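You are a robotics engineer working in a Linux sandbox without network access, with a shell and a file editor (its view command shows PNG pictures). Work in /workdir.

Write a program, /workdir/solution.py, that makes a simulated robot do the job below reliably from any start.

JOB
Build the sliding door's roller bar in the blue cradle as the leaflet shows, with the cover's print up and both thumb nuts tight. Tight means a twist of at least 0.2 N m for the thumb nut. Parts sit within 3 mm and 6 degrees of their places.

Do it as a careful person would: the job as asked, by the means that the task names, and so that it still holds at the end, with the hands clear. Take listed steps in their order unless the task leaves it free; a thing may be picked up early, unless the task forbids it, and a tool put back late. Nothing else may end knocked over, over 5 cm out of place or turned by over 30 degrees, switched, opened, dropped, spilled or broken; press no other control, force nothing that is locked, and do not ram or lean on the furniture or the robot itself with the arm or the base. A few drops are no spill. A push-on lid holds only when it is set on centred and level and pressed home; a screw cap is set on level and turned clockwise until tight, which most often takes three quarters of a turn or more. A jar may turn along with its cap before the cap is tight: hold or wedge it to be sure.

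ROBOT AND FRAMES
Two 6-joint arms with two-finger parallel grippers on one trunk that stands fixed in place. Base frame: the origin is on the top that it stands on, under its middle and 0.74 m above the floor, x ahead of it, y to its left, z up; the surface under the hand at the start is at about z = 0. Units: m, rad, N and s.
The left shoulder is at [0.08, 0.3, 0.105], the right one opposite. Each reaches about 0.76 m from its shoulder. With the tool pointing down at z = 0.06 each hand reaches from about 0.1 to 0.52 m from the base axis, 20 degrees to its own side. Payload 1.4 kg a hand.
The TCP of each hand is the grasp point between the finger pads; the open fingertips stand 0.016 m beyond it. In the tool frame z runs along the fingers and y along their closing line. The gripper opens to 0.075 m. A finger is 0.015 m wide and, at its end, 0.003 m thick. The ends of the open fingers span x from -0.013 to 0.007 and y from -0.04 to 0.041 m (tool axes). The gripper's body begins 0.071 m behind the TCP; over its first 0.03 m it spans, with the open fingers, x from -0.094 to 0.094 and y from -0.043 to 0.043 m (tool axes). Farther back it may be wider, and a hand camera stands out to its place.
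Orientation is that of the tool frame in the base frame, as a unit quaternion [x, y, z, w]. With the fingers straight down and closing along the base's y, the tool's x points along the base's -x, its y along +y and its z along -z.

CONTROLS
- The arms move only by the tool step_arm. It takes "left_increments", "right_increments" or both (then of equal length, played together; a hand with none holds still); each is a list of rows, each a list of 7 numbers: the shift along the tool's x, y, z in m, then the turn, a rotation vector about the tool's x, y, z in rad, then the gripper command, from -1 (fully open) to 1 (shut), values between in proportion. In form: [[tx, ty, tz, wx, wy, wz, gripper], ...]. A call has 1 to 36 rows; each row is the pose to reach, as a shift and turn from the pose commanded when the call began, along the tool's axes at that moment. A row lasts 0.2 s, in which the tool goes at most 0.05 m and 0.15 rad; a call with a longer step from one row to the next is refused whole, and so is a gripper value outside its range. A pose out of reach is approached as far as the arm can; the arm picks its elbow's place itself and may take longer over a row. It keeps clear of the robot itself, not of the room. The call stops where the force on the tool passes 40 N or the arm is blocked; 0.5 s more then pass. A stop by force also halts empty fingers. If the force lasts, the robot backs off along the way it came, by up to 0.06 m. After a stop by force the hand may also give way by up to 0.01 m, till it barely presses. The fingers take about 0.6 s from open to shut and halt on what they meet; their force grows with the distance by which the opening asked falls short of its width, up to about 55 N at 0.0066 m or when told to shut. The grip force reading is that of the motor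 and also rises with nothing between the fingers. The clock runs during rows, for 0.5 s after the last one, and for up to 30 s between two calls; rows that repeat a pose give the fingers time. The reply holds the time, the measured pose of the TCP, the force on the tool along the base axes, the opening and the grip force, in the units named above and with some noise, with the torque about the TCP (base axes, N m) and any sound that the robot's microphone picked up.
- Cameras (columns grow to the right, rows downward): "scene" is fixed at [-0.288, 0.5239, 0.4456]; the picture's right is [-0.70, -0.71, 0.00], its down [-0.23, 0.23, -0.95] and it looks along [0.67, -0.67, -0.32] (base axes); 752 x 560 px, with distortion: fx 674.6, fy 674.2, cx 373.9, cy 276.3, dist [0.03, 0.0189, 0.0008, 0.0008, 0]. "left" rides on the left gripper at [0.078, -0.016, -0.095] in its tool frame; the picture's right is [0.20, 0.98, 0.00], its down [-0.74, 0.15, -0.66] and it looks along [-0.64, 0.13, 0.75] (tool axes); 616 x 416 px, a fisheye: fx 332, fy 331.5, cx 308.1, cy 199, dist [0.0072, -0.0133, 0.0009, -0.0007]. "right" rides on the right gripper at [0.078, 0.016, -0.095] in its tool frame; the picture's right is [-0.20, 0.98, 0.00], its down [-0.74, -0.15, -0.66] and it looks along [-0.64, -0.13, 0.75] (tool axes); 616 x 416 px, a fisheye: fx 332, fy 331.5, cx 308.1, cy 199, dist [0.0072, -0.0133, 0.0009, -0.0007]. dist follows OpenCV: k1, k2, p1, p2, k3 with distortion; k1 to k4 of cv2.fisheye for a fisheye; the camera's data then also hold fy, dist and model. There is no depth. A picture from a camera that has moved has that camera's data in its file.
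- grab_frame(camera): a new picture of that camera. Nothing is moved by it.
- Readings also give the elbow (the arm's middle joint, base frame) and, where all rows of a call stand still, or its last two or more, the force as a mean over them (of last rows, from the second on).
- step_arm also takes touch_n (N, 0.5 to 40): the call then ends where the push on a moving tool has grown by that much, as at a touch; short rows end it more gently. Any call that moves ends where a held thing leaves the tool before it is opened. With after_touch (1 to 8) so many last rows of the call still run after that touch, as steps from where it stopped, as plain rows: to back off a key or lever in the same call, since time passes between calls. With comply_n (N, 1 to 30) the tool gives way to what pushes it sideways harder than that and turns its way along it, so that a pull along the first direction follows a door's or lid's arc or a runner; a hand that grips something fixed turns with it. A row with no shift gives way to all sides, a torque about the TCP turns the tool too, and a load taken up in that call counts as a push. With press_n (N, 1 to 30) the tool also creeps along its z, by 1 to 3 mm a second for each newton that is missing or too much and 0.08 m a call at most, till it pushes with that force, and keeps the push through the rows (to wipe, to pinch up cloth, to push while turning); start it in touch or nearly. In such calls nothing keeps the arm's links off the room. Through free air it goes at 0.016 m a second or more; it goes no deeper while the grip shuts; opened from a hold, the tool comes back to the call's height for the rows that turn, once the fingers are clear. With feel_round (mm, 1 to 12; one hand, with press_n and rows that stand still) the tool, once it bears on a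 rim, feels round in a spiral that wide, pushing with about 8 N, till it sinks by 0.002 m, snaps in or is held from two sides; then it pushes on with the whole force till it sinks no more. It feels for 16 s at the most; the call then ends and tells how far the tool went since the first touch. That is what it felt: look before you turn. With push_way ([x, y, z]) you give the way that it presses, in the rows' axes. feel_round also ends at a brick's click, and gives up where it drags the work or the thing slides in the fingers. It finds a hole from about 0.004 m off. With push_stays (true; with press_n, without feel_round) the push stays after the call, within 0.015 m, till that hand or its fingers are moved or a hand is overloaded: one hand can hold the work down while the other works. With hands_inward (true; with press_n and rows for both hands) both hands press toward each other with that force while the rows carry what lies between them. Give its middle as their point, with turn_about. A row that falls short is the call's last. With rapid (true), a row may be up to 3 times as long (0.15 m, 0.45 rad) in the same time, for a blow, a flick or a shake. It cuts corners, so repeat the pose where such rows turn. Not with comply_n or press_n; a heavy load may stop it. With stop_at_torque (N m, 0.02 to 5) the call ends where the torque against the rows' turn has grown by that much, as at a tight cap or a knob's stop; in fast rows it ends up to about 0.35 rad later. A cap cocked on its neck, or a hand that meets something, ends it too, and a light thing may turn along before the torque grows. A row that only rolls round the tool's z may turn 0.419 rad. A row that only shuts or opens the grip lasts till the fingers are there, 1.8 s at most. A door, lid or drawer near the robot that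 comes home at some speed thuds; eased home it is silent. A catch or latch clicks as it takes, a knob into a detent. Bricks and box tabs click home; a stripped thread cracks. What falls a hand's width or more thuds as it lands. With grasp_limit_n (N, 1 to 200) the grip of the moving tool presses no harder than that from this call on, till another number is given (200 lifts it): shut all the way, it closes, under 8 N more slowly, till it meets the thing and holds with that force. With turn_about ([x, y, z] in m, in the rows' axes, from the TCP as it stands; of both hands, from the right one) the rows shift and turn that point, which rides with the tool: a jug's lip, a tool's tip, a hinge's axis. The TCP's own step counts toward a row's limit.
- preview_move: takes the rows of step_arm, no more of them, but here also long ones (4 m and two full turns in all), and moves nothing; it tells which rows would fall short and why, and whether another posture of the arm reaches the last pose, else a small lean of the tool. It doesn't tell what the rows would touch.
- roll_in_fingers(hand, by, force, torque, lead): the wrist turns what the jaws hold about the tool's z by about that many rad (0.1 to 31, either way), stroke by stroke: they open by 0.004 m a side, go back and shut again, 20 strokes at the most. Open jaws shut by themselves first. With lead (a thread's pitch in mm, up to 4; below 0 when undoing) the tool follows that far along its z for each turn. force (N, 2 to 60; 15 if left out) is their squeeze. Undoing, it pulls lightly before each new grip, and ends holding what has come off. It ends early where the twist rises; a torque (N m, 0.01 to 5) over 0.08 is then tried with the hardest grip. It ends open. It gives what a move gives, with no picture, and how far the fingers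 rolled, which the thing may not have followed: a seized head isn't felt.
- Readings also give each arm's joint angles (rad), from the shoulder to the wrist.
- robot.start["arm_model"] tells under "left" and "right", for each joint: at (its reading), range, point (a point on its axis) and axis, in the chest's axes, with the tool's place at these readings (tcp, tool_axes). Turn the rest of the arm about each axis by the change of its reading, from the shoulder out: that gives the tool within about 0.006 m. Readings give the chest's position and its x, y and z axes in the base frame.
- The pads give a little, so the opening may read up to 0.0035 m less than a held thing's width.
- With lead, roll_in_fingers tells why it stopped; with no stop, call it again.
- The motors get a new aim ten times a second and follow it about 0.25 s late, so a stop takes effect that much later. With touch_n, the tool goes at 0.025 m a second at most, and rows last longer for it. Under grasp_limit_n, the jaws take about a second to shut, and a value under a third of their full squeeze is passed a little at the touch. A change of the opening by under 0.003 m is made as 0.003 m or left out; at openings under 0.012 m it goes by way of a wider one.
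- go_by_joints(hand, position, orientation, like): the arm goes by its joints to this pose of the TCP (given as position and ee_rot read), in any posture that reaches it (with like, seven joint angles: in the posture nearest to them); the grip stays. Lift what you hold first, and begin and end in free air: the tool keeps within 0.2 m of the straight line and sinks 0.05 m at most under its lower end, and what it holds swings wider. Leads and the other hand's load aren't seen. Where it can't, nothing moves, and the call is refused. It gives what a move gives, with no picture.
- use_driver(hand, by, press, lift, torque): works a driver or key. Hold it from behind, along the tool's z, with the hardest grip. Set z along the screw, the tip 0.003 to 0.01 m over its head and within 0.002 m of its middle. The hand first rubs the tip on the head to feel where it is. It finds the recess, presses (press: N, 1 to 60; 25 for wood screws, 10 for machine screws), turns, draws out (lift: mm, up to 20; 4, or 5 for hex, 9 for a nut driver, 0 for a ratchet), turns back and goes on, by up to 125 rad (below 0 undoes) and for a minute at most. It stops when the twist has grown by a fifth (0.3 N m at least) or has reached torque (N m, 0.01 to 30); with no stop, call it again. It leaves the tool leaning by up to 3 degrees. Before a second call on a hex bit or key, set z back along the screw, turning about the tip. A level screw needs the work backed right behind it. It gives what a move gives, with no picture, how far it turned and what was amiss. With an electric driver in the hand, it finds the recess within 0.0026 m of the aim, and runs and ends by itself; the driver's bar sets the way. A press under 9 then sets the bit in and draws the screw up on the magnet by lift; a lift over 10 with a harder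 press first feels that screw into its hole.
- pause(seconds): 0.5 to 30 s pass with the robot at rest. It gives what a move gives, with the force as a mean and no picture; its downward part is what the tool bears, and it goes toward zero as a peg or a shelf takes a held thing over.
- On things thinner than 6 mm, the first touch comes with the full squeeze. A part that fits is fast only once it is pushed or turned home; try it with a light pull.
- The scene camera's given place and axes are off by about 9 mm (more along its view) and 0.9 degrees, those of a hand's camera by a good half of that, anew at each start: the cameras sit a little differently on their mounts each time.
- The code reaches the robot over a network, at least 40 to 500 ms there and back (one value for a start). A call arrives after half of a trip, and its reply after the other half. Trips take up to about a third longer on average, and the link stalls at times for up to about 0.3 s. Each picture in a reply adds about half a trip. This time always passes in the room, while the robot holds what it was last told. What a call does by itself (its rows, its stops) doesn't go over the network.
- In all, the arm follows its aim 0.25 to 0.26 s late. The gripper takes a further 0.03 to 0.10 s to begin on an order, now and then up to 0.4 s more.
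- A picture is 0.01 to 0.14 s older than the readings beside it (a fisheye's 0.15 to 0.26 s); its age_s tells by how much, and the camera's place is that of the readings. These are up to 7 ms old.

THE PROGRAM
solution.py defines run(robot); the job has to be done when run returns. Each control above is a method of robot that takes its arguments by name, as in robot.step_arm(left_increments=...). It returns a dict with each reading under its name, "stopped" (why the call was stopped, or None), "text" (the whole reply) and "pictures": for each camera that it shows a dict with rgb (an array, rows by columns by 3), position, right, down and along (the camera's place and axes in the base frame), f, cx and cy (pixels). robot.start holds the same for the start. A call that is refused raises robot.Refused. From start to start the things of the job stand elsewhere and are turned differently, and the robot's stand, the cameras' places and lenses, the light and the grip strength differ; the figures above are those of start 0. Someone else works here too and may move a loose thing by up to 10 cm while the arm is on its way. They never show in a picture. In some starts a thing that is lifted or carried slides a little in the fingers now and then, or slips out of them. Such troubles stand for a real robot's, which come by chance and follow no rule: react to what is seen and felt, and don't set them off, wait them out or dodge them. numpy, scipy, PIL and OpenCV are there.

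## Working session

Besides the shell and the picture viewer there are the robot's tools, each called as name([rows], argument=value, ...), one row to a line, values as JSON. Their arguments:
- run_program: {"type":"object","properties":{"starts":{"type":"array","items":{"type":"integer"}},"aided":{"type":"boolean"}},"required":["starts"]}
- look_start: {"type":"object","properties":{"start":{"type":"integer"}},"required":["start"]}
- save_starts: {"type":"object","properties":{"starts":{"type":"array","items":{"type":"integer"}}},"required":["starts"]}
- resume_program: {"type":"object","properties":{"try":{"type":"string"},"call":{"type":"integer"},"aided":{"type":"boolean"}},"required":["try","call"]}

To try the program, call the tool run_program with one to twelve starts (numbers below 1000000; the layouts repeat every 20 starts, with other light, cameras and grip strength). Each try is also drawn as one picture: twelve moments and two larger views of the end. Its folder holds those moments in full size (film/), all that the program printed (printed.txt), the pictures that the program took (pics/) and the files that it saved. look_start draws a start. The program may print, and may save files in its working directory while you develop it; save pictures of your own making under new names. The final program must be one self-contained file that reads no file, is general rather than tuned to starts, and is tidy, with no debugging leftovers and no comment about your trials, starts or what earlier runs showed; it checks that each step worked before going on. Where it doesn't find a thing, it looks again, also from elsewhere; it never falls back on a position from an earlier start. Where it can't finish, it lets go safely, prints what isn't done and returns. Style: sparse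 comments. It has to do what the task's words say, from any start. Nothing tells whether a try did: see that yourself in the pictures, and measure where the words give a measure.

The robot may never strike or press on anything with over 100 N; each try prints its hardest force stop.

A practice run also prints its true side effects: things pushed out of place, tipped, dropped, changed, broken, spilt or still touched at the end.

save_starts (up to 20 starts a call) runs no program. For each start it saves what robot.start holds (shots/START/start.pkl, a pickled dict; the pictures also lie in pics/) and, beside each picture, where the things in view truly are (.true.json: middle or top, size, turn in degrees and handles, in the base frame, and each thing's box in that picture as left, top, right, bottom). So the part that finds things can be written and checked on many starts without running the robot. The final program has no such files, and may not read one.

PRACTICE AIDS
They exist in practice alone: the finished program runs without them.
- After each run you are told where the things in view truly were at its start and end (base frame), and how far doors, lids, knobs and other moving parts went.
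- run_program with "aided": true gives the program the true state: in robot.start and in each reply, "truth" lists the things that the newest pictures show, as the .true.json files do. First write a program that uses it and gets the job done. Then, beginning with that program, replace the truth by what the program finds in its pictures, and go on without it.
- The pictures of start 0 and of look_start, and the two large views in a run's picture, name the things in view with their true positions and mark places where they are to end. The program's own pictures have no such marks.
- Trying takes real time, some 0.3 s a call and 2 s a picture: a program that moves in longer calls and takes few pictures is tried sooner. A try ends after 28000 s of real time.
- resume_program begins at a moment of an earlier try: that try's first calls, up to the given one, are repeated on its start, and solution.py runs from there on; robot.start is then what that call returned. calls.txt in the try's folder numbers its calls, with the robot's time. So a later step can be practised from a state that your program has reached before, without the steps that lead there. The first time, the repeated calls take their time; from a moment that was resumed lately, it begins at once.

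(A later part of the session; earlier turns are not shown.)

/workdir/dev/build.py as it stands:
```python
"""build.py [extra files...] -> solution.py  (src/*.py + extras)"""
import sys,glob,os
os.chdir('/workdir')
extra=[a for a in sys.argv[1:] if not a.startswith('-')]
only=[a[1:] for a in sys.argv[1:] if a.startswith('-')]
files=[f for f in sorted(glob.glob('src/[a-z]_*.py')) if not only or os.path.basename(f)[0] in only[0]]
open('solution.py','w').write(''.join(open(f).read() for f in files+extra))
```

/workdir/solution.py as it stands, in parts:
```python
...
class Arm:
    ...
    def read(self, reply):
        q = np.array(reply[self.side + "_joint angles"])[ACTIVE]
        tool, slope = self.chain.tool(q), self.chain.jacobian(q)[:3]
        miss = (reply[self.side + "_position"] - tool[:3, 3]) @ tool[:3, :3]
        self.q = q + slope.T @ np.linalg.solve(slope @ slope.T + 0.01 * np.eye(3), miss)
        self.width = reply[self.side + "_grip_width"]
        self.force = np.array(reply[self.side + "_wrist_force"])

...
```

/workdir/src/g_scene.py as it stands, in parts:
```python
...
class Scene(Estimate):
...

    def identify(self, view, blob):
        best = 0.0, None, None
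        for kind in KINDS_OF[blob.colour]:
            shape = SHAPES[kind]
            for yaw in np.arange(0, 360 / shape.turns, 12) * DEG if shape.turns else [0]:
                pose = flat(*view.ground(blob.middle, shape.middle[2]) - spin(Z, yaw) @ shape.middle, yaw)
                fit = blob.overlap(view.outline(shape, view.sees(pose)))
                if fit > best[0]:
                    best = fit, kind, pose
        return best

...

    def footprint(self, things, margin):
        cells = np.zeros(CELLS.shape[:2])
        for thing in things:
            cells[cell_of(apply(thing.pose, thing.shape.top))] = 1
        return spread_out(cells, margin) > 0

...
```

```bash
cd /workdir && cat src/h_room.py src/i_move.py
```

```text
# ---------------------------------------------------------------- keeping clear

FINE, GRAZE = 2 * MM, np.float32(3 * MM)
FLOOR = tuple(round(n * CELL / FINE) for n in CELLS.shape[:2])


def lattice(x, y, z, step):
    return grid(*[np.linspace(a, b, round((b - a) / step) + 1) for a, b in (x, y, z)]) * MM


FINGER = FINGERS[1].points[(FINGERS[1].points[:, 2] > -0.025) | (np.arange(len(FINGERS[1].points)) % 3 == 0)]
BODY = np.vstack([lattice((-75, -5), (-45, 45), (-90, -71), 15), lattice((-70, -6), (-32, 32), (-270, -110), 32)])
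BULK = np.vstack([BODY, lattice((-94, -94), (-40, 40), (-200, -80), 20), lattice((0, 104), (-31, 31), (-107, -107), 15),
                  lattice((88, 88), (-31, 31), (-123, -91), 15)])
SLEEVE = ring(45, -35, sides=8)
TRUNK = np.maximum(0.12 * (norm(CELLS) < 0.05),
                   (0.17 - 2.8 * CELLS[..., 0]) * (abs(CELLS - (-0.1, 0, 0)) < (0.125, 0.028, 1)).all(2))


def finger_points(opening):
    half = FINGER + Y * np.asarray(opening)[..., None, None] / 2
    return np.concatenate([half, half * [1, -1, 1]], -2)


def fine_cell(points):
    index = np.clip((points[..., :2] - CELLS[0, 0, :2] + CELL / 2) / FINE, 0, np.array(FLOOR) - 1).astype(int)
    return index[..., 0], index[..., 1]


def widened(heights, by):
    size = 2 * round(by / FINE) + 1
    return cv2.dilate(heights, cv2.getStructuringElement(cv2.MORPH_ELLIPSE, (size, size)))


class Room:
    """Height maps of what one arm has to keep clear of, with three margins."""

    def __init__(self, scene, arm, without=(), parked=False):
        self.arm = arm
        other, = set(scene.arms) - {arm}
        q = other.park if parked else other.q
        links = other.chain.joints(q)[1]
        hard, clutter = scene.terrain()
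        for points, margin in (apply(other.hand_at(q), BULK), 0.035), (np.linspace(links[:-1], links[1:], 12), 0.06):
            taken = np.zeros(CELLS.shape[:2])
            taken[cell_of(points)] = 0.6
            hard = np.maximum(hard, spread_out(taken, margin))
        for foot in arm.chain.foot, other.chain.foot:
            for heights, half in (hard, (0.032, 0.102)), (clutter, (0.042, 0.107)):
                np.maximum(heights, 0.085 * (abs(CELLS - foot)[..., :2] < half).all(2), heights)
        hard, self.leeway = np.maximum(hard, TRUNK).astype(np.float32), scene.leeway()
        hard, clutter = (cv2.resize(heights, FLOOR[::-1]) for heights in (hard, clutter))
        for thing in scene.things:
            if thing not in without and not thing.holder:
                points = apply(thing.pose, thing.shape.top)
                np.maximum.at(hard, fine_cell(points), points[:, 2].astype(np.float32))
        self.tight = widened(np.where(hard > 0, hard, -GRAZE), 2 * MM)
        self.easy = widened(np.maximum(hard, clutter), 4 * MM)
        self.wide = widened(self.easy, 8 * MM)

    @staticmethod
    def over(heights, points):
        return (points[..., 2] - heights[fine_cell(points)]).min(-1)

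    def gap(self, heights, poses, points):
        return self.over(heights, apply(poses, points))

    def bulk(self, q):
        """Points about the hand, the wrist and the forearm, for each posture."""
        links = self.arm.chain.joints(q)[1]
        sleeve = np.concatenate([links[:, 2:5], links[:, 2:4].mean(1)[:, None]], 1)[:, :, None] + SLEEVE
        return np.concatenate([apply(self.arm.hand_at(q), BULK), sleeve.reshape(len(q), -1, 3)], 1)

    def inside(self, points):
        return self.leeway[cell_of(points)].min((-1, -2))

    def airy(self, q):
        """Which postures are well clear of everything."""
        points = np.concatenate([self.bulk(q), apply(self.arm.hand_at(q), finger_points(OPEN)[::7])], 1)
        return (self.over(self.wide, points) > 0.02) & (self.inside(points) > 0.02) & (self.elbow_room(q, OPEN) > 0)

    def slack(self, hand, width):
        """How much wider than a thing the fingers may open at this pose, up to 35 mm."""
        slacks = np.arange(5, 36) * MM
        own = self.elbow_room(self.arm.posture(hand)[None], width + slacks)
        blocked = np.minimum(self.gap(self.tight, hand, finger_points(width + slacks)), own) < 0
        return slacks[~np.maximum.accumulate(blocked)].max(initial=5 * MM)

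    def opening(self, hand, width):
        """The opening that keeps about as far from a thing as from its neighbours."""
        return width + np.clip(0.6 * self.slack(hand, width), 5 * MM, 13 * MM)

    def gape(self, hand, width):
        """The opening that gives the best view of a thing."""
        return width + max(self.slack(hand, width) - 5 * MM, 5 * MM)

    def elbow_room(self, q, opening):
        """How much nearer the hand may come to its own upper arm."""
        _, links, tools = self.arm.chain.joints(q)
        upper, least = links[:, 2:3] - links[:, 1:2], np.inf
        for points, radius in ((BODY[::2], 0.068), (apply(self.arm.camera, [-0.016 * Z]), 0.06),
                               (finger_points(opening)[..., ::7, :], 0.05)):
            points = apply(tools, points) - links[:, 1:2]
            share = np.clip((points * upper).sum(-1) / (upper * upper).sum(-1), 0, 1)
            least = np.minimum(least, norm(points - share[..., None] * upper).min(-1) - radius)
        return least

    def headroom(self, q, opening):
        """Room for the arm and its load: above the wide map, above the tight one, and from walls."""
        arm, points = self.arm, finger_points(opening)[::2]
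        if arm.held:
            outline = np.vstack([arm.held.shape.points, arm.held.shape.face * [1, 1, 0]])
            points = np.vstack([points, apply(arm.held.pose, outline - 0.08 * norm(outline)[:, None] * Z)])
        points = np.concatenate([self.bulk(q), apply(arm.hand_at(q), points)], 1)
        own = 0.015 + 3 * self.elbow_room(q, opening)
        rooms = self.over(self.wide, points), self.over(self.tight, points), self.inside(points[:, ::3])
        return np.minimum(rooms, own)

    def rate(self, poses, grips, widths, lift):
        """For each grip: the least cost of holding a thing so at one of these poses, and that tool pose."""
        arm, hands = self.arm, poses[:, None] @ grips
        outward = 0.01 * unit((poses[0, :3, 3] - arm.chain.foot) * [1, 1, 0])
        q = arm.posture(np.array([shifted(hands, by) for by in (0, Z * (lift + 0.014), outward)]))
        margin = arm.chain.margin(q).min(0)
        costs, at = np.full(margin.shape, np.inf), np.nonzero(margin > 0.04)
        if len(at[0]):
            low, high, fingers = q[0][at], q[1][at], apply(hands[at], finger_points(widths[at[1]]))
            bulk = self.bulk(low)
            body = np.minimum(self.over(self.easy, bulk) - 3 * MM, self.over(self.wide, self.bulk(high)) - 0.014)
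            tight, easy = (np.minimum(self.over(heights, fingers), body) for heights in (self.tight, self.easy))
            own = np.minimum(*[self.elbow_room(postures, widths[at[1]]) for postures in (low, high)])
            rooms = np.c_[easy, own, self.leeway[cell_of(bulk[:, ::3])].min(1)] / MM
            wanting = np.clip(((0, 20, 20, 20) - rooms) / (4, 20, 20, 70), 0, 1)
            costs[at] = (np.where(np.minimum(tight, own) > 0, 0, np.inf) + wanting @ (3, 4, 3, 3.5)
                         + 0.1 / margin[at] + 0.2 * low[:, 5] ** 2 + 0.15 * norm(low - arm.q) ** 0.5)
        return costs.min(0), hands[costs.argmin(0), range(len(grips))]

    def lifted(self, q, by):
        chain = self.arm.chain
        tool = chain.tool(q)
        up = chain.solve(shifted(tool, Z * by))
        if np.isnan(up).any():
            up = q - np.eye(6)[1] * by / norm(tool[:3, 3] - chain.foot)
        return np.clip(up, *(chain.limits + [0.04, -0.04]).T)

    def detours(self, start, goal):
        """Ways from one posture to another: ever higher, then drawn in, then at random."""
        chain, random = self.arm.chain, np.random.default_rng(0)
        heights = chain.tool(np.array([start, goal]))[:, 2, 3]
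        tucked = chain.solve(frame(chain.foot + (0.17, 0, 0.13), DOWN))
        plain = [(pull, height, 0) for pull in (0, 0.4, 0.7, 1) for height in np.arange(0, 0.15, 0.015)]
        wild = np.c_[random.uniform(0, (1, 0.12), (400, 2)), np.linspace(0.3, 1, 400)]
        for pull, height, stray in [*plain, *wild]:
            ends = [self.lifted(q, max(heights.min() + height - z, 0)) for q, z in zip((start, goal), heights)]
            inner = np.array([q + pull * (tucked - q) * [0, 1, 1, 1, 1, 0] for q in ends])
            inner += stray * random.normal(0, (0.35, 0.15, 0.2, 0.2, 0, 0.8), (2, 6))
            yield np.array([start, ends[0], *np.clip(inner, *(chain.limits + [0.04, -0.04]).T), ends[1], goal])

    def route(self, goal, opening):
        """Postures that lead to the goal; None if there is no way."""
        start, chain = self.arm.q, self.arm.chain
        (first, last), tight, inside = self.headroom(np.array([start, goal]), opening) - 2 * MM
        for corners in self.detours(start, goal) if tight[1] > -0.015 else ():
            way = along(chain, corners, 0.008)
            gone = progress(chain, way)
            wide = np.min([[first], [last]] + 0.5 * np.maximum([gone - 0.02, gone[-1] - gone - 0.02], 0), 0)
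            least = np.array(np.broadcast_arrays(np.minimum(wide, 0.012), min(*tight, 0), min(*inside - 0.01, 0.01)))
            if all((self.headroom(way[::step], opening) >= least[:, ::step]).all() for step in (8, 1)):
                return corners


def progress(chain, postures):
    """Way covered at each posture, in metres, with turns counted in."""
    tools = chain.tool(postures)
    steps = np.maximum(norm(np.diff(tools[:, :3, 3], axis=0)), 0.25 * norm(np.diff(postures, axis=0)))
    return np.r_[0, np.cumsum(steps + 1e-9)]


def along(chain, corners, step, ease=0.0):
    """Postures spaced along the way through the corners, closer at its ends if eased."""
    dense = np.vstack([np.linspace(corners[:-1], corners[1:], 8, axis=1).reshape(-1, 6)])
    way = progress(chain, dense)
    share = np.linspace(0, 1, int(way[-1] / step * (1 + ease / 2)) + 2 + int(3 * ease))
    share += ease * (share ** 2 * (3 - 2 * share) - share)
    return np.array([np.interp(share * way[-1], way, joint) for joint in dense.T]).T


# ---------------------------------------------------------------- grips

PITCHES = np.array([-44, -37, -29, -20, -10, 0, 10, 18, 25, 31, 36, 41, 45, 49]) * DEG
# Where a kind is held: x, y, turn of the closing line, width, height of the fingertips, cost.
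HOLDS = {
    "bush": [(0, 0, 0, 14, 5.8, 0)],
    "wheel": [(0, 0, 0, 36, 1.8, 0)],
    "spacer": [(0, 0, 0, 14, 4, 0)],
    "nut": [(0, 0, 0, 26, 4.5, 0)],
    "buffer": [(0, 0, 0, 38, 4, 0), (0, 0, 90, 22, 4, 0)],
    "guide": [(0, 0, 90, 32, 4, 0), (0, -9, 0, 44, 3, 2)],
    "plate": [(0, 0, 0, 4, 6, 0), (0, 0, 90, 16, 6, 4)],
    "cover": [(x, 0, 0, 46, z, abs(x) / 12 + (z > 0)) for x in (0, -20, 20, -40, 40, -60, 60) for z in (-3, 0.9)],
}


class Grips:
    """All tool poses in which a kind may be held, in the thing's frame."""

    def __init__(self, kind):
        shape, rows = SHAPES[kind], []
        for x, y, turn, width, tips, cost in HOLDS[kind]:
            for yaw, pitch in grid((turn * DEG, (turn + 180) * DEG)[:1 + (shape.turns == 1)], PITCHES):
                axes = spin(Z, yaw) @ spin(Y, -pitch) @ DOWN
                place = np.array([x, y, 0]) * MM - axes @ PAD
                place[2] = tips * MM - (FINGER @ axes[2]).min()
                body = apply(frame(place, axes), BULK)
                above = (abs(body - shape.middle)[:, :2] < shape.size[:2] / 2).all(1)
                if (body[above, 2] > shape.size[2] - 5 * MM).all():
                    rows.append((frame(place, axes), width * MM, pitch, cost))
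        self.poses, self.widths, self.pitches, self.costs = map(np.array, zip(*rows))


def rake_pose(pitch, roll):
    """The tool with its shut fingertips just behind and below an edge at the origin, to pull along -x."""
    axes, depth = spin(Y, -pitch) @ DOWN @ spin(Z, roll), 4.5 * MM
    tip = np.array([0.6, -2.9 * np.sign(axes[2, 1]), 16]) * MM
    return frame((3 * MM + depth * np.tan(pitch + 8 * DEG), 0, -depth) - axes @ tip, axes)


GRIPS = {kind: Grips(kind) for kind in HOLDS}
RAKES = np.array([rake_pose(*angles) for angles in grid((40, 46, 52, 58, 63), (-90, 90)) * DEG])


# ---------------------------------------------------------------- moving and looking

BACK_OFF = np.array([0.010, 0.018, 0.018, 0.018, 0.012, 0.012])
# Where the hand stands to look about: distance from the arm's foot, height, outward lean and roll in degrees.
OUTLOOKS = [(0.16, 0.14, -3), (0.23, 0.19, 15), (0.24, 0.25, 35), (0.36, 0.21, 22), (0.45, 0.17, 28),
            (0.18, 0.13, -5, 100), (0.18, 0.13, -5, -100)]
FIRST_LOOKS = [(12, 0), (12, 1), (12, 2), (55, 2), (55, 1), (55, 0), (30, 1), (5, 0)]


class Mover:
    """Moves the arms by way of their joint angles, making up for friction, and takes pictures."""

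    def __init__(self, robot):
        self.robot = robot
        self.arms = [Arm(robot.start, side) for side in ("left", "right")]
        self.scene = Scene(self.arms)
        self.unsure, self.view, self.time = set(self.arms), None, robot.start["time"]

    def call(self, name, **arguments):
        reply = getattr(self.robot, name)(**arguments)
        self.time = reply["time"]
        for arm in self.arms:
            arm.read(reply)
        return reply

    def sync(self, arm):
        """Makes the commanded pose a known one again."""
        if arm in self.unsure:
            tool = arm.chain.tool(arm.q)
            arm.aim = arm.q
            with contextlib.suppress(self.robot.Refused):
                self.call("go_by_joints", hand=arm.side, position=tool[:3, 3].tolist(),
                          orientation=Rotation.from_matrix(tool[:3, :3]).as_quat().tolist(),
                          like=np.insert(arm.q, 2, 0).tolist())
                self.unsure.discard(arm)

    def send(self, arm, aims, **options):
        """Plays the commanded postures; gives the reason if it was stopped."""
        steps = [arm.aim]
        for aim in aims:
            move = offset(inv(arm.chain.tool(steps[-1])) @ arm.chain.tool(aim))
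            steps += list(np.linspace(steps[-1], aim, 2 + int(max(norm(move[:3]) / 0.046, norm(move[3:]) / 0.138)))[1:])
        for first in range(0, len(steps) - 1, 36):
            part = np.array(steps[first:first + 37])
            tools = arm.chain.tool(part)
            rows = [[*offset(pose).tolist(), arm.grip] for pose in inv(tools[0]) @ tools[1:]]
            reply = self.call("step_arm", **{arm.side + "_increments": rows}, **options)
            arm.aim = part[-1]
            if reply["stopped"] or "reach" in reply["text"]:
                self.unsure = set(self.arms)
                dense = along(arm.chain, part, MM)
                nearest = dense[norm(arm.chain.tool(dense)[:, :3, 3] - arm.chain.tool(arm.q)[:3, 3]).argmin()]
                arm.aim = nearest if "row's line" in reply["text"] else arm.q
                return reply["stopped"] or "out of reach"

    def follow(self, arm, postures, **options):
        """Leads each joint by what it lags, so that the readings pass through the postures."""
        aims = []
        for last, q in zip([arm.q, *postures], postures):
            arm.ways = np.where(abs(q - last) > 1e-4, q > last, arm.ways)
            aims.append(q + arm.lags[arm.ways, range(6)])
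        return self.send(arm, aims + [aims[-1]] * 2, **options)

    def set_fingers(self, arm, opening, squeeze=200):
        arm.grip = float(np.clip(1 - 2 * opening / OPEN, -1, 1))
        self.send(arm, [arm.aim] * 2, grasp_limit_n=squeeze)

    def preset(self, arm, opening):
        """Narrows the fingers at once, or has them widen during the next move."""
        if opening < arm.width - 3 * MM:
            self.sync(arm)
            self.set_fingers(arm, opening)
        arm.grip = float(max(1 - 2 * opening / OPEN, -1))

    def trace(self, arm, hands, **options):
        """Takes the tool through these poses; gives the reason if it was stopped."""
        self.sync(arm)
        ways = (np.gradient(arm.posture(hands), axis=0) > 0).astype(int)
        return self.follow(arm, arm.posture(hands, -arm.lags[ways, range(6)])[1:], **options)

    def relax(self, arm):
        """Takes the push off what the hand bears on."""
        self.sync(arm)
        self.send(arm, [arm.q + arm.lags.mean(0)] * 2)

    def way_to(self, arm, goal):
        self.sync(arm)
        corners = Room(self.scene, arm).route(goal, max(arm.width, OPEN * (1 - arm.grip) / 2))
        return None if corners is None else along(arm.chain, corners, 0.025 if arm.held else 0.032, 0.7)[1:]

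    def travel(self, arm, goal):
        way = self.way_to(arm, goal)
        return way is not None and not self.follow(arm, way)

    @staticmethod
    def descent(arm, hand, rise):
        """Postures of a last stretch from above, in which every joint keeps to one way."""
        back = arm.posture(shifted(hand, Z * rise)) - arm.posture(hand)
        ways = (back < 0.003).astype(int)
        ways[1:4] = back[1:4] < 0
        goal = arm.posture(hand, -arm.lags[ways, range(6)])
        extra = np.where(ways, -1, 1) * np.maximum(abs(back), BACK_OFF) - back
        share = np.array([1, 1, 0.85, 0.65, 0.47, 0.32, 0.2, 0.11, 0.04, 0])[:, None]
        return goal + share * back + share ** 2 * extra

    def arrive(self, arm, hand, rise=0.012, afar=False):
        """Comes down on a pose to within a millimetre or so, and learns the joints' lag."""
        self.sync(arm)
        last = self.descent(arm, hand, rise)
        if arm.chain.margin(last).min() < 0:
            return False
        way = self.way_to(arm, last[0]) if afar else along(arm.chain, np.array([arm.q, last[0]]), 0.012)[1:]
        if way is None or self.follow(arm, [*way, *last[1:]]):
            return False
        arm.lags[arm.ways, range(6)] += 0.8 * np.clip(last[-1] - arm.q, -0.01, 0.01)
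        arm.lags = np.clip(arm.lags, LAGS - 0.018, LAGS + 0.018)
        if abs(last[-1] - arm.q).max() > 0.02:
            self.unsure.add(arm)
        return True

    def rise(self, arm, by):
        """Straight up, out of a grip or a seat."""
        hands = shifted(arm.hand(), Z * np.linspace(0, by, 3 + int(by / 0.006))[:, None] ** 1.3 / by ** 0.3)
        postures = arm.posture(hands)
        postures += arm.q - postures[0]
        postures = postures[arm.chain.margin(postures) > 0]
        return len(postures) > 1 and not self.follow(arm, postures[1:])

    def glide(self, arm, hand):
        """A short, straight and slow way to a pose."""
        way = offset(inv(arm.hand()) @ hand)
        hands = np.array([arm.hand() @ nudge(way * share) for share in np.linspace(0, 1, 12)])
        return arm.chain.margin(arm.posture(hands)).min() > 0 and not self.trace(arm, hands)

    def picture(self, arm):
        return View(self.robot.grab_frame(camera=arm.side)["pictures"][arm.side], arm)

    def look(self, arm):
        self.view = self.picture(arm)
        self.view.classify()
        return self.scene.absorb(self.view)

    @staticmethod
    def outlook(arm, heading, reach, height, lean, roll=0):
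        turned = frame(arm.chain.foot, spin(Z, heading * DEG * arm.inward))
        return arm.chain.solve(turned @ frame((reach, 0, height), spin(Y, -lean * DEG) @ DOWN @ spin(Z, roll * DEG)))

    def first_look(self):
        """Each arm draws in and looks over the middle of the table, which also shows up its errors."""
        views = []
        for arm in self.arms:
            self.sync(arm)
            drawn_in = np.r_[arm.q[0], self.outlook(arm, 0, 0.2, 0.15, 5)[1:]]
            self.follow(arm, along(arm.chain, np.array([arm.q, drawn_in]), 0.03, 0.7)[1:])
        for arm in self.arms:
            for k, (heading, level) in enumerate(FIRST_LOOKS):
                goal = self.outlook(arm, heading, *OUTLOOKS[level])
                goal[4:] += np.array([0.1 * (level == 1), 0.5]) * (-1) ** k
                self.follow(arm, along(arm.chain, np.array([arm.q, goal]), 0.03, 0.7)[1:])
                views.append(self.picture(arm))
        self.scene.settle_in(views)
        self.scene.find_long()
        self.choose_parks()

    def make_way(self, arm):
        """Parks the other arm."""
        other, = set(self.arms) - {arm}
        if norm(other.park - other.q) > 0.1 and not self.travel(other, other.park) and other in self.unsure:
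            other.headings = other.headings[1:] or other.headings
            self.choose_parks()

    def choose_parks(self):
        """Each arm parks drawn in, turned as far outward as there is room for."""
        for arm in self.arms:
            options = np.array([self.outlook(arm, heading, 0.16, 0.14, 0) for heading in arm.headings])
            free = np.r_[Room(self.scene, arm).airy(options)[:-1], True].argmax()
            arm.park, arm.headings = options[free], arm.headings[free:]

    def search(self, done, wanted, most=30):
        """Looks about, where most of the wanted ground shows, until done() holds."""
        if done():
            return True
        wanted, options = wanted[::4, ::4].copy(), []
        for arm, heading, level in itertools.product(self.arms, range(-110, 111, 20), OUTLOOKS):
            q = self.outlook(arm, heading, *level)
            seen = apply(inv(arm.hand_at(q) @ arm.mount()), CELLS[::4, ::4])
            clear = cv2.erode(np.uint8(self.scene.lens[arm].colour_at(seen) != HIDDEN), np.ones((3, 3)))
            options.append((arm, q, clear * np.clip((0.65 - norm(seen)) / 0.3, 0, 1)))
        while not done() and most:
            rooms = {arm: Room(self.scene, arm, parked=True) for arm in self.arms}
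            free = [(arm, q, clear) for arm, q, clear in options if rooms[arm].airy(q[None])[0]]
            best = max(free, key=lambda o: (o[2] * wanted).sum() / (3 + norm(o[1] - o[0].q)), default=None)
            if best is None or (best[2] * wanted).sum() < 0.5:
                break
            arm, q, clear = best
            options = [option for option in options if option[1] is not q]
            arm.grip = arm.grip if arm.held else -1.0
            if not Room(self.scene, arm).airy(q[None])[0] or abs(arm.hand_at(q)[1, 3]) < 0.15:
                self.make_way(arm)
            if self.travel(arm, q):
                self.look(arm)
                self.scene.find_long()
                wanted *= 1 - 0.8 * clear
                most -= 1
        return done()
```

```bash
cd /workdir && sed -n 1,280p src/j_job.py
```

```text
# ---------------------------------------------------------------- the job

class Step:
    """A part's place on its base, and how far above it the part first meets what takes it (mm)."""

    def __init__(self, kind, at, z, entry, base="plate"):
        self.kind, self.base, self.seat, self.entry = kind, base, flat(*np.r_[at, z] * MM), entry * MM


STEPS = ([Step("plate", (0, 0), SADDLE, 7, "cradle")] + [Step("bush", at, 4, 21) for at in AXLES]
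         + [Step("wheel", at, 6, 13) for at in AXLES] + [Step("spacer", at, 4, 32) for at in STUDS]
         + [Step("guide", (0, 0), 4, 11)] + [Step("buffer", at, 4, 11) for at in TONGUES]
         + [Step("cover", (0, 0), 20, 16)] + [Step("nut", at, 30, 6) for at in STUDS])
HOVER, RAKE_HOVER = 0.035, 0.016
THREAD = 6 * MM
SNUG, TWIST = 0.12, 0.42
PATIENCE = 450
WIDE, NARROW = 9 * MM, 5 * MM
# Ways in which a thing may slide between the fingers: along the tool's x and z, and turned about the closing line.
SLIDING = grid(np.arange(-16, 17, 2) * MM, np.arange(-12, 13, 2) * MM, np.arange(-40, 41, 8) * DEG)
SLIDES = frame(PAD + SLIDING[:, :2] @ [X, Z], spin(Y, SLIDING[:, 2])) @ frame(-PAD)
NEAR_SLIDES = np.isin(np.round(norm(SLIDING[:, :2]) / MM, 1), (0, 4)) & (abs(SLIDING[:, 2]) < 0.45)
PRINT = grid(np.arange(-28, 28, 0.7), np.arange(2, 16, 0.7), [4]) * MM
OVERTURNED = frame(Z * 4 * MM, spin(Y, np.pi))
# Poses of the cover, on edge between the arms, in which one hand may pass it to the other.
MEETINGS = np.array([flat(x, 0, z, yaw * DEG) @ frame(axes=spin(X, roll * DEG))
                     for x, z, yaw, roll in grid((0.3, 0.35, 0.4), (0.17, 0.23), range(0, 360, 15), (-90, 90))])
# A plan with a grip number below zero rakes the thing to the spot.
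Plan = collections.namedtuple("Plan", "cost thing arm grip hand spot")


class Builder(Mover):
    """Works through the leaflet's steps."""

    def __init__(self, robot):
        super().__init__(robot)
        self.steps = list(STEPS)

    def goal(self, step):
        return self.scene.all(step.base)[0].pose @ step.seat

    def loose(self, kind):
        return [thing for thing in self.scene.all(kind) if not (thing.fitted or thing.holder or thing.given_up)]

    def unexplored(self, kind=None):
        """How much each cell of the table is worth a look: if it is little seen, or has shown this kind's colour."""
        reach, votes = np.min([norm(CELLS - arm.chain.foot) for arm in self.arms], 0), self.scene.votes
        cradles = self.scene.all("cradle")
        if not cradles:
            return 1.0 * (reach < 0.6)
        along_it, behind = np.moveaxis(apply(inv(cradles[0].pose), CELLS), 2, 0)[:2]
        worth = 0.1 + 0.3 ** votes.sum(2)
        if kind:
            hints = (votes[..., SHAPES[kind].colour] > 0.25 * votes.sum(2)) & (self.scene.terrain()[0] == 0)
            worth += 2 * spread_out(hints, 0.015)
        return (reach < 0.8) * (abs(along_it) < 0.65) * (abs(behind) < 0.35) * worth

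    def survey(self):
        def complete():
            return all(len(self.scene.all(kind)) >= sum(step.kind == kind for step in STEPS) for kind in HOLDS)

        if not self.search(lambda: self.scene.all("cradle"), self.unexplored()):
            return False
        self.search(complete, self.unexplored(), 6)
        self.choose_parks()
        return True

    def free_spots(self, room, thing):
        """Poses on the bare table, among the job's things, with room around them."""
        shape, votes = thing.shape, self.scene.votes
        known = np.array([t.pose[:2, 3] for t in self.scene.things if t.sightings > 1 or t.kind in LONG])
        hull = ConvexHull(np.vstack([known, *[arm.chain.foot[:2] for arm in self.arms]])).equations
        bare = (votes[..., TABLE] > 0.7 * votes.sum(2)) & ((CELLS[..., :2] @ hull[:, :2].T + hull[:, 2]).max(2) < 0.03)
        places = CELLS[::5, ::5][bare[::5, ::5]]
        yaws = np.arange(0, 360 / shape.turns, 30) * DEG if shape.turns else np.zeros(1)
        poses = frame(places[:, None], spin(Z, yaws)).reshape(-1, 4, 4)
        half = shape.size / MM / 2 + 6
        under = lattice((-half[0], half[0]), (-half[1], half[1]), (0, 0), 12) + shape.middle * [1, 1, 0]
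        return poses[(room.gap(room.wide, poses, under) >= 0) & bare[cell_of(apply(poses, under))].all(1)]

    def awkwardness(self, pose):
        """How far a place is from where either arm works best."""
        return min(abs(norm(pose[:3, 3] - arm.chain.foot) - 0.35) for arm in self.arms)

    def rakes(self, thing, arm):
        """Plans to hook the shut fingertips behind a thing's top and draw it to where it is easier to take."""
        room, top, shut = Room(self.scene, arm, [thing], True), thing.shape.top, np.zeros(len(RAKES))
        better = max(self.awkwardness(thing.pose) - 0.025, 0.15)
        for crown in [top[norm(top[:, :2] / MM - at) < 25] for at in AXLES] if thing.kind == "plate" else [top]:
            crown = apply(thing.pose, crown[crown[:, 2] > crown[:, 2].max() - MM])
            middle = crown.mean(0)
            for heading, length in itertools.product(range(0, 360, 15), (0.035, 0.07, 0.11)):
                axes, way = spin(Z, heading * DEG), -1 - heading // 30
                pull, (behind, aside, _) = -axes[:, 0] * length, ((crown - middle) @ axes).T
                spot = shifted(thing.pose, pull)
                if pull @ (middle - thing.pose[:3, 3]) < -1e-4 or self.awkwardness(spot) > better:
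                    continue
                hook = frame(middle + axes[:, 0] * behind[abs(aside) < 7 * MM].max(), axes)
                costs = np.mean([room.rate(shifted(hook, share * pull)[None], RAKES, shut, lift)[0]
                                 for share, lift in ((0, RAKE_HOVER), (0.33, 0), (0.67, 0), (1, 0))], 0)
                swept = apply(shifted(thing.pose, np.linspace(0.2, 1, 5)[:, None] * pull), thing.shape.face)
                costs += 9 + 20 * (self.awkwardness(spot) + (room.tight[fine_cell(swept)] > 0).mean())
                costs += 3 * thing.setbacks[arm, way]
                if thing.kind == "cover":
                    askew = abs(np.sin(2 * (heading * DEG - yaw_of(spot))))
                    costs += 30 * length + 2 * askew + 4 * (self.taking(room, "cover", spot)[0].min() > 20)
                yield Plan(costs.min(), thing, arm, way, hook @ RAKES[costs.argmin()], spot)

    @staticmethod
    def taking(room, kind, pose):
        """For each grip: what it costs to take a part that lies so, and the tool's pose."""
        grips = GRIPS[kind]
        costs, hands = room.rate(pose @ SHAPES[kind].spins, grips.poses, grips.widths + WIDE, HOVER)
        return costs + 2.8 * grips.pitches ** 2 + grips.costs, hands

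    def seating(self, room, step):
        """What it costs to put a part in its seat, for each grip."""
        grips, poses = GRIPS[step.kind], self.goal(step) @ SHAPES[step.kind].spins
        costs = room.rate(poses, grips.poses, grips.widths + NARROW, step.entry + 0.016)[0]
        return costs + 16 * grips.pitches ** 2 + grips.costs

    def plan(self, step):
        """The cheapest way on: straight to the seat, or to a spot on the table for a new grip."""
        grips, spins = GRIPS[step.kind], SHAPES[step.kind].spins
        astray = [t for t in self.loose(step.kind) if norm((t.pose - self.goal(step))[:2, 3]) < 0.025]
        rooms = {arm: Room(self.scene, arm, astray, True) for arm in self.arms}
        seating = {arm: self.seating(room, step) for arm, room in rooms.items()}

        def best(costs, thing, arm, hands, spot=None):
            return Plan(costs.min(), thing, arm, costs.argmin(), hands[costs.argmin()], spot)

        takes = []
        for thing, arm in itertools.product(astray or self.loose(step.kind), self.arms):
            costs, hands = self.taking(Room(self.scene, arm, [thing], True), step.kind, thing.pose)
            costs += [2 * thing.setbacks[arm, k] + 1.5 * thing.setbacks[arm] for k in range(len(costs))]
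            takes.append((costs + 3 / (1 + thing.sightings), thing, arm, hands))
        plans = [best(costs + seating[arm], thing, arm, hands) for costs, thing, arm, hands in takes]
        costs, thing, arm, hands = min(takes, key=lambda take: take[0].min())
        second = min(self.arms, key=lambda a: seating[a].min())
        if costs.min() > (30 if step.kind == "cover" else 9):
            plans += [rake for _, thing, arm, _ in takes for rake in self.rakes(thing, arm)]
        if min(plan.cost for plan in plans) > costs.min() + seating[second].min() + 4:
            spots = self.free_spots(rooms[arm], thing)
            awkward = sum((norm(spots[:, :3, 3] - a.chain.foot) - 0.33) ** 2 for a in (arm, second))
            awkward += 0.1 * norm(spots[:, :3, 3] - thing.pose[:3, 3]) ** 2
            for spot in spots[np.argsort(awkward)[:30]]:
                there = rooms[arm].rate(spot @ spins, grips.poses, grips.widths + WIDE, HOVER)[0]
                onward = (self.taking(rooms[second], step.kind, spot)[0] + seating[second]).min()
                plans.append(best(costs + there + onward + 2, thing, arm, hands, spot))
        return min(plans, key=lambda plan: plan.cost)

    def grasp(self, plan):
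        _, thing, arm, k, hand, _ = plan
        width, grip = GRIPS[thing.kind].widths[k], inv(thing.pose) @ hand
        opening = Room(self.scene, arm, [thing]).opening(hand, width)
        self.preset(arm, opening)
        for _ in range(3):
            arrived = self.arrive(arm, hand, 0.018)
            if not arrived or norm((arm.hand() - hand)[:3, 3]) < 2 * MM:
                break
        if not (arrived and self.close_on(arm, thing, grip, width)):
            self.set_fingers(arm, opening)
        self.rise(arm, 0.025)
        return arm.held

    def close_on(self, arm, thing, grip, width):
        self.set_fingers(arm, 0)
        if -4 * MM < arm.width - width < 2.5 * MM and arm.width > MM:
            self.scene.hand_over(thing, arm, True)
            self.scene.squeeze(thing, grip)
            self.scene.views = []
            arm.holding = width, arm.width
        return arm.held

    def face_down(self, thing):
        """Whether this is the cover, and the last picture shows no print on it."""
        if thing.kind == "cover":
            seen = apply(self.view.sees(thing.placed()), PRINT)
            seen = seen[self.view.colour_at(seen) != HIDDEN]
            return len(seen) > len(PRINT) / 3 and self.view.ink(seen) < 0.04

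    def meeting(self, giver, taker, step):
        """The giver's tool pose and the taker's grip that leave both arms the most play."""
        grips, held = GRIPS["cover"], inv(giver.held.pose)
        fingers = apply(OVERTURNED @ grips.poses, FINGER[::5])[:, :, None] - apply(held, FINGER[::5])
        play = np.minimum(*[arm.chain.margin(arm.posture(np.array([hands, hands @ frame(-Z * 0.06)]))).min(0)
                            for arm, hands in ((giver, MEETINGS[:, None] @ held),
                                               (taker, MEETINGS[:, None] @ OVERTURNED @ grips.poses))])
        play -= 0.03 * grips.costs + 0.5 * grips.pitches ** 2 + 9 * (norm(fingers[..., ::2]).min((1, 2)) < 0.015)
        play -= 0.01 * np.minimum(self.seating(Room(self.scene, taker, parked=True), step), 40)
        where, k = np.unravel_index(play.argmax(), play.shape)
        return MEETINGS[where] @ held, grips.poses[k]

    def turn_over(self, giver, step):
        """Passes the cover to the other hand, which takes it by its other face. Gives the arm that has it then."""
        cover, (taker,) = giver.held, set(self.arms) - {giver}
        hand, grip = self.meeting(giver, taker, step)
        if not (self.travel(giver, giver.posture(hand)) and giver.holds()):
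            return giver
        within, taker.grip = cover.pose, -1.0
        self.scene.hand_over(cover, giver, False)
        self.scene.reset(cover, cover.pose @ OVERTURNED, np.zeros(6))
        if self.travel(taker, taker.posture(cover.pose @ grip @ frame(-Z * 0.06))):
            for short in (0.025, -0.002):
                if self.scene.refind_long(self.picture(taker), cover) < SEEN:
                    break
                self.glide(taker, cover.pose @ grip @ frame(-Z * short))
            else:
                self.close_on(taker, cover, grip, giver.holding[0])
            free = giver if taker.held else taker
            self.set_fingers(free, OPEN)
            self.glide(free, free.hand() @ frame(-Z * 0.05))
        if not taker.held:
            self.scene.reset(cover, giver.hand() @ within, [MM] * 3 + [0.02] * 3)
            self.scene.hand_over(cover, giver, True)
        self.make_way(cover.holder)
        return cover.holder

    def rake(self, plan):
        _, thing, arm, _, hand, spot = plan
        if self.arrive(arm, hand):
            share = np.linspace(-0.15, 1, 30)[:, None]
            way = np.maximum(share, 0) * (spot - thing.pose)[:3, 3] - np.minimum(1 + share / 0.15, 1) * Z * 4.5 * MM
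            self.trace(arm, shifted(hand, way), touch_n=20)
            thing.pose = shifted(thing.pose, (arm.hand() - hand)[:3, 3] * [1, 1, 0])
        self.rise(arm, HOVER)
        self.scene.loosen(thing, [0.01, 0.01, 0, 0, 0, 0.3 * thing.shape.sided])
        self.scene.views = []
        if thing.kind in LONG:
            self.scene.lose(thing)
        self.look(arm)

    def watch(self, arm):
        """Looks, and follows the held thing if it has slid in the fingers. False if it is gone."""
        thing, before = arm.held, arm.held.pose
        if arm.holds():
            self.scene.loosen(thing, [0.5 * MM, 0, 0.5 * MM, 0, 0.02, 0])
            share = self.look(arm).get(thing, 1)
            if share < WELL_SEEN or norm((thing.pose - before)[:3, 3]) > 1.2 * MM:
                starts = [*(SLIDES[NEAR_SLIDES] @ before), *self.scene.likeliest(self.view, thing, SLIDES @ before)]
                self.scene.refind(self.view, thing, [thing.pose, *starts], [3 * MM, MM / 3, 3 * MM, 0.02, 0.1, 0.03])
            return True
        self.scene.hand_over(thing, arm, False)
        self.look_for(thing)
        return False

    def look_for(self, thing):
        """Forgets a thing that has gone astray, and looks for it around its last place."""
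        count = len(self.scene.all(thing.kind))
        self.scene.lose(thing)
        around = np.exp(-(norm((CELLS - thing.pose[:3, 3])[..., :2]) / 0.1) ** 2)
        self.search(lambda: len(self.scene.all(thing.kind)) >= count, 10 * around, 4)

    def let_go(self, arm):
        thing = arm.held
        self.scene.hand_over(thing, arm, False)
        self.set_fingers(arm, Room(self.scene, arm, [thing]).opening(arm.hand(), arm.holding[0]))
        self.scene.views = []
        self.rise(arm, HOVER)
        self.sync(arm)
        self.set_fingers(arm, Room(self.scene, arm).gape(arm.hand(), arm.holding[0]))

    def bring(self, arm, goal, lift):
        """Carries the held thing to above its goal, and sets it right again if it has slid on the way."""
        thing = arm.held
        for _ in range(3):
            grip, width = inv(thing.pose)[None], np.array([arm.holding[0] + NARROW])
            cost, hand = Room(self.scene, arm).rate(goal @ thing.shape.spins, grip, width, lift)
            arrived = np.isfinite(cost[0]) and self.arrive(arm, shifted(hand[0], Z * lift), afar=True)
            if not (self.watch(arm) and arrived):
                return False
            if (abs(offset(grip[0] @ thing.pose)) < [5 * MM] * 3 + [0.15] * 3).all():
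                break
        return True

    def set_down(self, arm, spot):
        thing = arm.held
        spot = shifted(spot, -Z * apply(spot @ inv(thing.pose), finger_points(arm.width))[:, 2].min(initial=0))
```

```bash
cd /workdir && sed -n 281,540p src/j_job.py
```

```text
        if self.bring(arm, spot, 0.02) and self.lower(arm, spot, 8):
            self.relax(arm)
            self.let_go(arm)
            self.scene.reset(thing, flat(*thing.pose[:2, 3], 0, yaw_of(thing.pose)),
                             UPRIGHT + [3 * MM, 3 * MM, 0, 0, 0, 0.03 * thing.shape.sided])
            self.look(arm)

    def put_aside(self, arm):
        """Frees the hand at the nearest free spot or, failing that, on what lies under it."""
        spots = self.free_spots(Room(self.scene, arm), arm.held)
        far = norm((spots - arm.held.placed())[:, :2, 3]) + norm(spots[:, :3, 3] - arm.chain.foot) / 2
        for spot in spots[np.argsort(far)[:40]]:
            if arm.held:
                self.set_down(arm, spot)
        if arm.held and self.watch(arm):
            thing = arm.held
            self.lower(arm, shifted(thing.placed(), -Z * thing.placed()[2, 3]))
            self.relax(arm)
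            self.let_go(arm)
            self.scene.lose(thing)

    def lower(self, arm, goal, force=12):
        """Takes the held thing straight down to beyond the goal, or until it meets that much force."""
        thing = arm.held
        heights = np.arange((thing.placed() - goal)[2, 3] - MM, -0.4 * MM * force, -1.5 * MM)
        hands = shifted(goal, Z * heights[:, None]) @ thing.turn_at(goal) @ inv(thing.pose)
        postures = arm.posture(hands, arm.q - arm.aim)
        if len(postures) and arm.chain.margin(postures).min() > 0:
            self.follow(arm, postures, touch_n=force)
            return True

    def line_up(self, arm, step):
        thing = arm.held
        for _ in range(3):
            goal = self.goal(step)
            arrived = self.arrive(arm, shifted(goal, Z * (step.entry + 3 * MM)) @ thing.turn_at(goal) @ inv(thing.pose))
            if not (self.watch(arm) and arrived):
                return False
            miss = thing.miss(self.goal(step))
            if norm(miss[:2]) + thing.shape.radius * abs(miss[5]) / 2 < 1.1 * MM:
                break
        return True

    def insert(self, arm, step):
        thing = arm.held
        if not self.bring(arm, self.goal(step), step.entry + 0.016):
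            return False
        for _ in range(4):
            if not self.line_up(arm, step):
                return False
            self.lower(arm, self.goal(step))
            if step.kind in SMALL and 1.5 * MM < thing.miss(self.goal(step))[2] < step.entry - 3 * MM:
                self.sync(arm)
                self.lower(arm, self.goal(step), 28)
            self.relax(arm)
            if not self.watch(arm):
                return False
            height = thing.miss(self.goal(step))[2]
            if height < 2 * MM:
                self.let_go(arm)
                return self.check(arm, thing, step)
            self.rise(arm, max(step.entry + 0.008 - height, 0.006))
        return False

    def stroke(self, arm, nut, grip):
        """Tool poses on a nut, over as wide a clockwise turn as there is room for."""
        heading = np.arctan2(*(nut.pose[:3, 3] - arm.chain.foot)[1::-1])
        hands = frame(nut.pose[:3, 3], spin(Z, heading - np.linspace(-2, 2, 34))) @ GRIPS["nut"].poses[grip]
        postures, room = arm.posture(hands), Room(self.scene, arm, [nut], True)
        free = arm.chain.margin(np.array([postures, arm.posture(shifted(hands, Z * 0.012))])).min(0) > 0.04
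        free &= (room.gap(room.wide, hands, BULK) > 0) & (room.elbow_room(postures, 0.04) > 0)
        runs = np.nonzero(np.diff(np.r_[0, free, 0]))[0].reshape(-1, 2)
        return hands[slice(*max(runs, key=np.diff, default=(0, 0)))]

    def follow_nut(self, arm, nut, grip):
        self.scene.loosen(nut, [0, 0, MM, 0, 0, 0])
        self.look(arm)
        return self.stroke(arm, nut, grip)

    def tighten(self, nut, step):
        """Runs a nut down with a light grip until it is snug, then draws it up twice, slowly, with the full one."""
        pitches = abs(GRIPS["nut"].pitches)

        def ease(arm, grip):
            return len(self.stroke(arm, nut, grip)) - 25 * pitches[grip] - 30 * norm(nut.pose[:3, 3] - arm.chain.foot)

        arm, grip = max(itertools.product(self.arms, np.nonzero(pitches < 0.6)[0]), key=lambda way: ease(*way))
        hands, opening, snug, pulls = self.stroke(arm, nut, grip), GRIPS["nut"].widths[0] + 0.012, False, 0
        if len(hands) < 10:
            return False
        self.make_way(arm)
        self.preset(arm, opening)
        hand, place = hands[arm.chain.margin(arm.posture(shifted(hands, Z * 0.02))).argmax()], nut.pose[:3, 3]
        if not self.arrive(arm, shifted(hand, Z * 0.02), afar=True):
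            return False
        hands = self.follow_nut(arm, nut, grip)
        self.arrive(arm, shifted(hand, nut.pose[:3, 3] - place))
        for _ in range(9 + 450 // len(hands)):
            self.trace(arm, hands[max(np.argmax(hands[:, :3, 0] @ arm.hand()[:3, 0]), 1)::-1])
            hands = self.follow_nut(arm, nut, grip)
            if norm((arm.hand() - hands[0])[:3, 3] * [1, 1, 0.6]) > 1.8 * MM and not self.arrive(arm, hands[0]):
                break
            self.set_fingers(arm, 0, 200 if snug else 20)
            slowly = frame(nut.pose[:3, 3], spin(Z, np.arange(34) * -0.03)) @ shifted(hands[0], -nut.pose[:3, 3])
            turning = slowly if snug else hands
            turning = shifted(turning, -Z * np.linspace(0, 1.5 * MM, len(turning))[:, None])
            stopped = self.trace(arm, turning, stop_at_torque=TWIST if snug else SNUG)
            holds = "torque" in (stopped or "")
            snug, pulls = holds, pulls + 1 if snug else pulls * holds
            self.relax(arm)
            self.set_fingers(arm, opening)
            if snug and pulls >= 2:
                break
        self.rise(arm, HOVER)
        self.follow_nut(arm, nut, grip)
        sunk = -nut.miss(self.goal(step))[2]
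        nut.fitted = sunk > 1.5 * MM
        return snug and pulls >= 2 and sunk > THREAD / 2

    def check(self, arm, thing, step):
        """Looks whether a part sits in its place."""
        scene, shape, base = self.scene, thing.shape, self.scene.all(step.base)[0]
        seat, turning = step.seat @ thing.turn_at(self.goal(step)), MM / shape.radius
        scene.loosen(thing, [0.02] * 3 + [0.5, 0.5, 0.5 * shape.sided])
        scene.tie(thing, base, seat, [0.6 * MM, 0.6 * MM, 2 * MM, 0.03, turning, turning])
        thing.fitted = True
        share = self.look(arm).get(thing, 0)
        if share < WELL_SEEN:
            pitch, roll = np.minimum(6 * MM / shape.size[:2], 0.25)
            tilts = frame(axes=np.vstack([spin(X, [0, roll, -roll]), spin(Y, [pitch, -pitch])]))
            raised = shifted(base.pose @ seat, Z * np.arange(0, step.entry + MM, 4 * MM)[:, None])
            spread = [2 * MM] * 3 + [0.1, 2 * turning, 2 * turning * shape.sided]
            share = scene.refind(self.view, thing, (raised[:, None] @ tilts).reshape(-1, 4, 4), spread)
        miss, askew = thing.miss(self.goal(step)), (3 if step.kind in LONG else 5) * DEG
        in_place = norm(miss[:3]) < 2.2 * MM and norm(miss[3:]) < askew
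        thing.fitted = share >= SEEN and in_place and not self.face_down(thing)
        if thing.fitted:
            scene.tie(thing, base, seat, [0.3 * MM] * 3 + [0.003, 0.2 * turning, 0.5 * turning])
        elif share < SEEN:
            scene.lose(thing)
        return thing.fitted

    def sight(self, arm, thing):
        """Takes a close look at a thing that is about to be taken. False if it isn't there."""
        self.scene.loosen(thing, [MM, MM, 0, 0, 0, 0.02 * thing.shape.sided])
        share = self.look(arm).get(thing, 0)
        if thing not in self.scene.things:
            return False
        if share < WELL_SEEN and thing.kind in LONG:
            share = self.scene.refind_long(self.view, thing)
        elif share < WELL_SEEN:
            starts = shifted(thing.pose, grid((0, -7, 7), (0, -7, 7), [0]) * MM)
            spread = UPRIGHT + [4 * MM, 4 * MM, 0, 0, 0, 0.2 * thing.shape.sided]
            share = self.scene.refind(self.view, thing, starts, spread)
        if share < SEEN:
            self.scene.lose(thing)
        return share >= SEEN

    def approach(self, plan, hover):
        """Brings the hand over a thing, with the fingers set, and looks at it."""
        _, thing, arm, k, _, _ = plan
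        self.make_way(arm)
        self.preset(arm, 0 if k < 0 else Room(self.scene, arm).gape(hover, GRIPS[thing.kind].widths[k]))
        if self.arrive(arm, hover, afar=True):
            return self.sight(arm, thing)
        thing.setbacks.update([arm, (arm, k)])
        return False

    def fit(self, step):
        """Gets a part to its seat, planning anew after each close look and each move. Gives the part."""
        sighted, until = [], self.time + PATIENCE
        for _ in range(40):
            if self.time > until or not self.search(lambda: self.loose(step.kind), self.unexplored(step.kind)):
                break
            cost, thing, arm, k, hand, _ = plan = self.plan(step)
            if np.isinf(cost):
                thing.given_up = True
                continue
            hover, place = shifted(hand, Z * (RAKE_HOVER if k < 0 else HOVER)), thing.pose[:3, 3]
            away = offset(inv(hover) @ arm.hand())
            if sighted[-1:] != [(arm, thing)] or norm(away[:3]) > 0.012 or norm(away[3:]) > 0.3:
                sighted = sighted + [(arm, thing)] if self.approach(plan, hover) else []
                if len(sighted) < 4 or norm(thing.pose[:3, 3] - place) > MM:
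                    continue
            sighted = []
            if self.act(plan, step):
                return thing

    def act(self, plan, step):
        """Carries out a plan. True if the part is in its seat after it."""
        _, thing, arm, k, _, spot = plan
        if k < 0:
            thing.setbacks = collections.Counter({(arm, k): thing.setbacks[arm, k] + 1})
            self.rake(plan)
            return False
        face_down = self.face_down(thing)
        taken = self.grasp(plan)
        if taken and face_down:
            arm, spot = self.turn_over(arm, step), None
            face_down = arm is plan.arm
        if taken and spot is not None:
            self.set_down(arm, spot)
        elif taken and not face_down and self.insert(arm, step):
            return True
        if arm.held or not taken:
            thing.setbacks.update([arm, (arm, k)])
        if arm.held:
            self.put_aside(arm)
        return False

    def carry_out(self, step):
        seated = [t for t in self.scene.all(step.kind) if t.fitted and norm(t.miss(self.goal(step))[:2]) < 5 * MM]
        part = seated[0] if seated else self.fit(step)
        return part and (step.kind != "nut" or self.tighten(part, step))

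    def stand_back(self):
        """Sets down or lets go of what the hands hold, and parks the arms."""
        for arm in self.arms:
            if arm.held:
                self.put_aside(arm)
            elif arm.grip == 1 and arm.width > 3 * MM:
                self.relax(arm)
                self.set_fingers(arm, arm.width + WIDE)
                self.rise(arm, HOVER)
        for arm in self.arms:
            self.make_way(arm)

    def persist(self, action, *arguments):
        """Tries an action up to three times, from a fresh start each time."""
        for _ in range(3):
            try:
                if action(*arguments):
                    return True
            except Exception as error:
                print("Interrupted by", repr(error))
            self.unsure = set(self.arms)
            self.stand_back()
            for thing in self.scene.things:
                thing.given_up = False
        return False

    def assemble(self):
        while self.steps and self.persist(self.carry_out, self.steps[0]):
            self.steps.pop(0)
        self.stand_back()


def run(robot):
    builder = Builder(robot)
    try:
        builder.first_look()
        if builder.persist(builder.survey):
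            builder.assemble()
    except Exception as error:
        print("Stopped by", repr(error))
    left = ", ".join(step.kind for step in builder.steps)
    print(f"Not done: {left}." if left else "The roller bar is built and both nuts are tight.")
```

```bash
cd /workdir && python3 - <<'E'
s=open('src/g_scene.py').read()
s=s.replace("    def identify(self, view, blob):","    @staticmethod\n    def identify(view, blob):")
s=s.replace("    def footprint(self, things, margin):","    @staticmethod\n    def footprint(things, margin):")
open('src/g_scene.py','w').write(s)
E
python3 dev/build.py && python3 dev/lint.py; rm -rf bak/src_037; cp -r src bak/src_037; cp solution.py bak/solution_037.py; OMP_NUM_THREADS=1 python3 -c "import solution; print('ok')"; df -h /workdir | tail -1
```

```text
long []
unused ['_', 'run'] []
undefined set()
words [] 2076
ok
/dev/vda        252G   12G   70G  15% /
```

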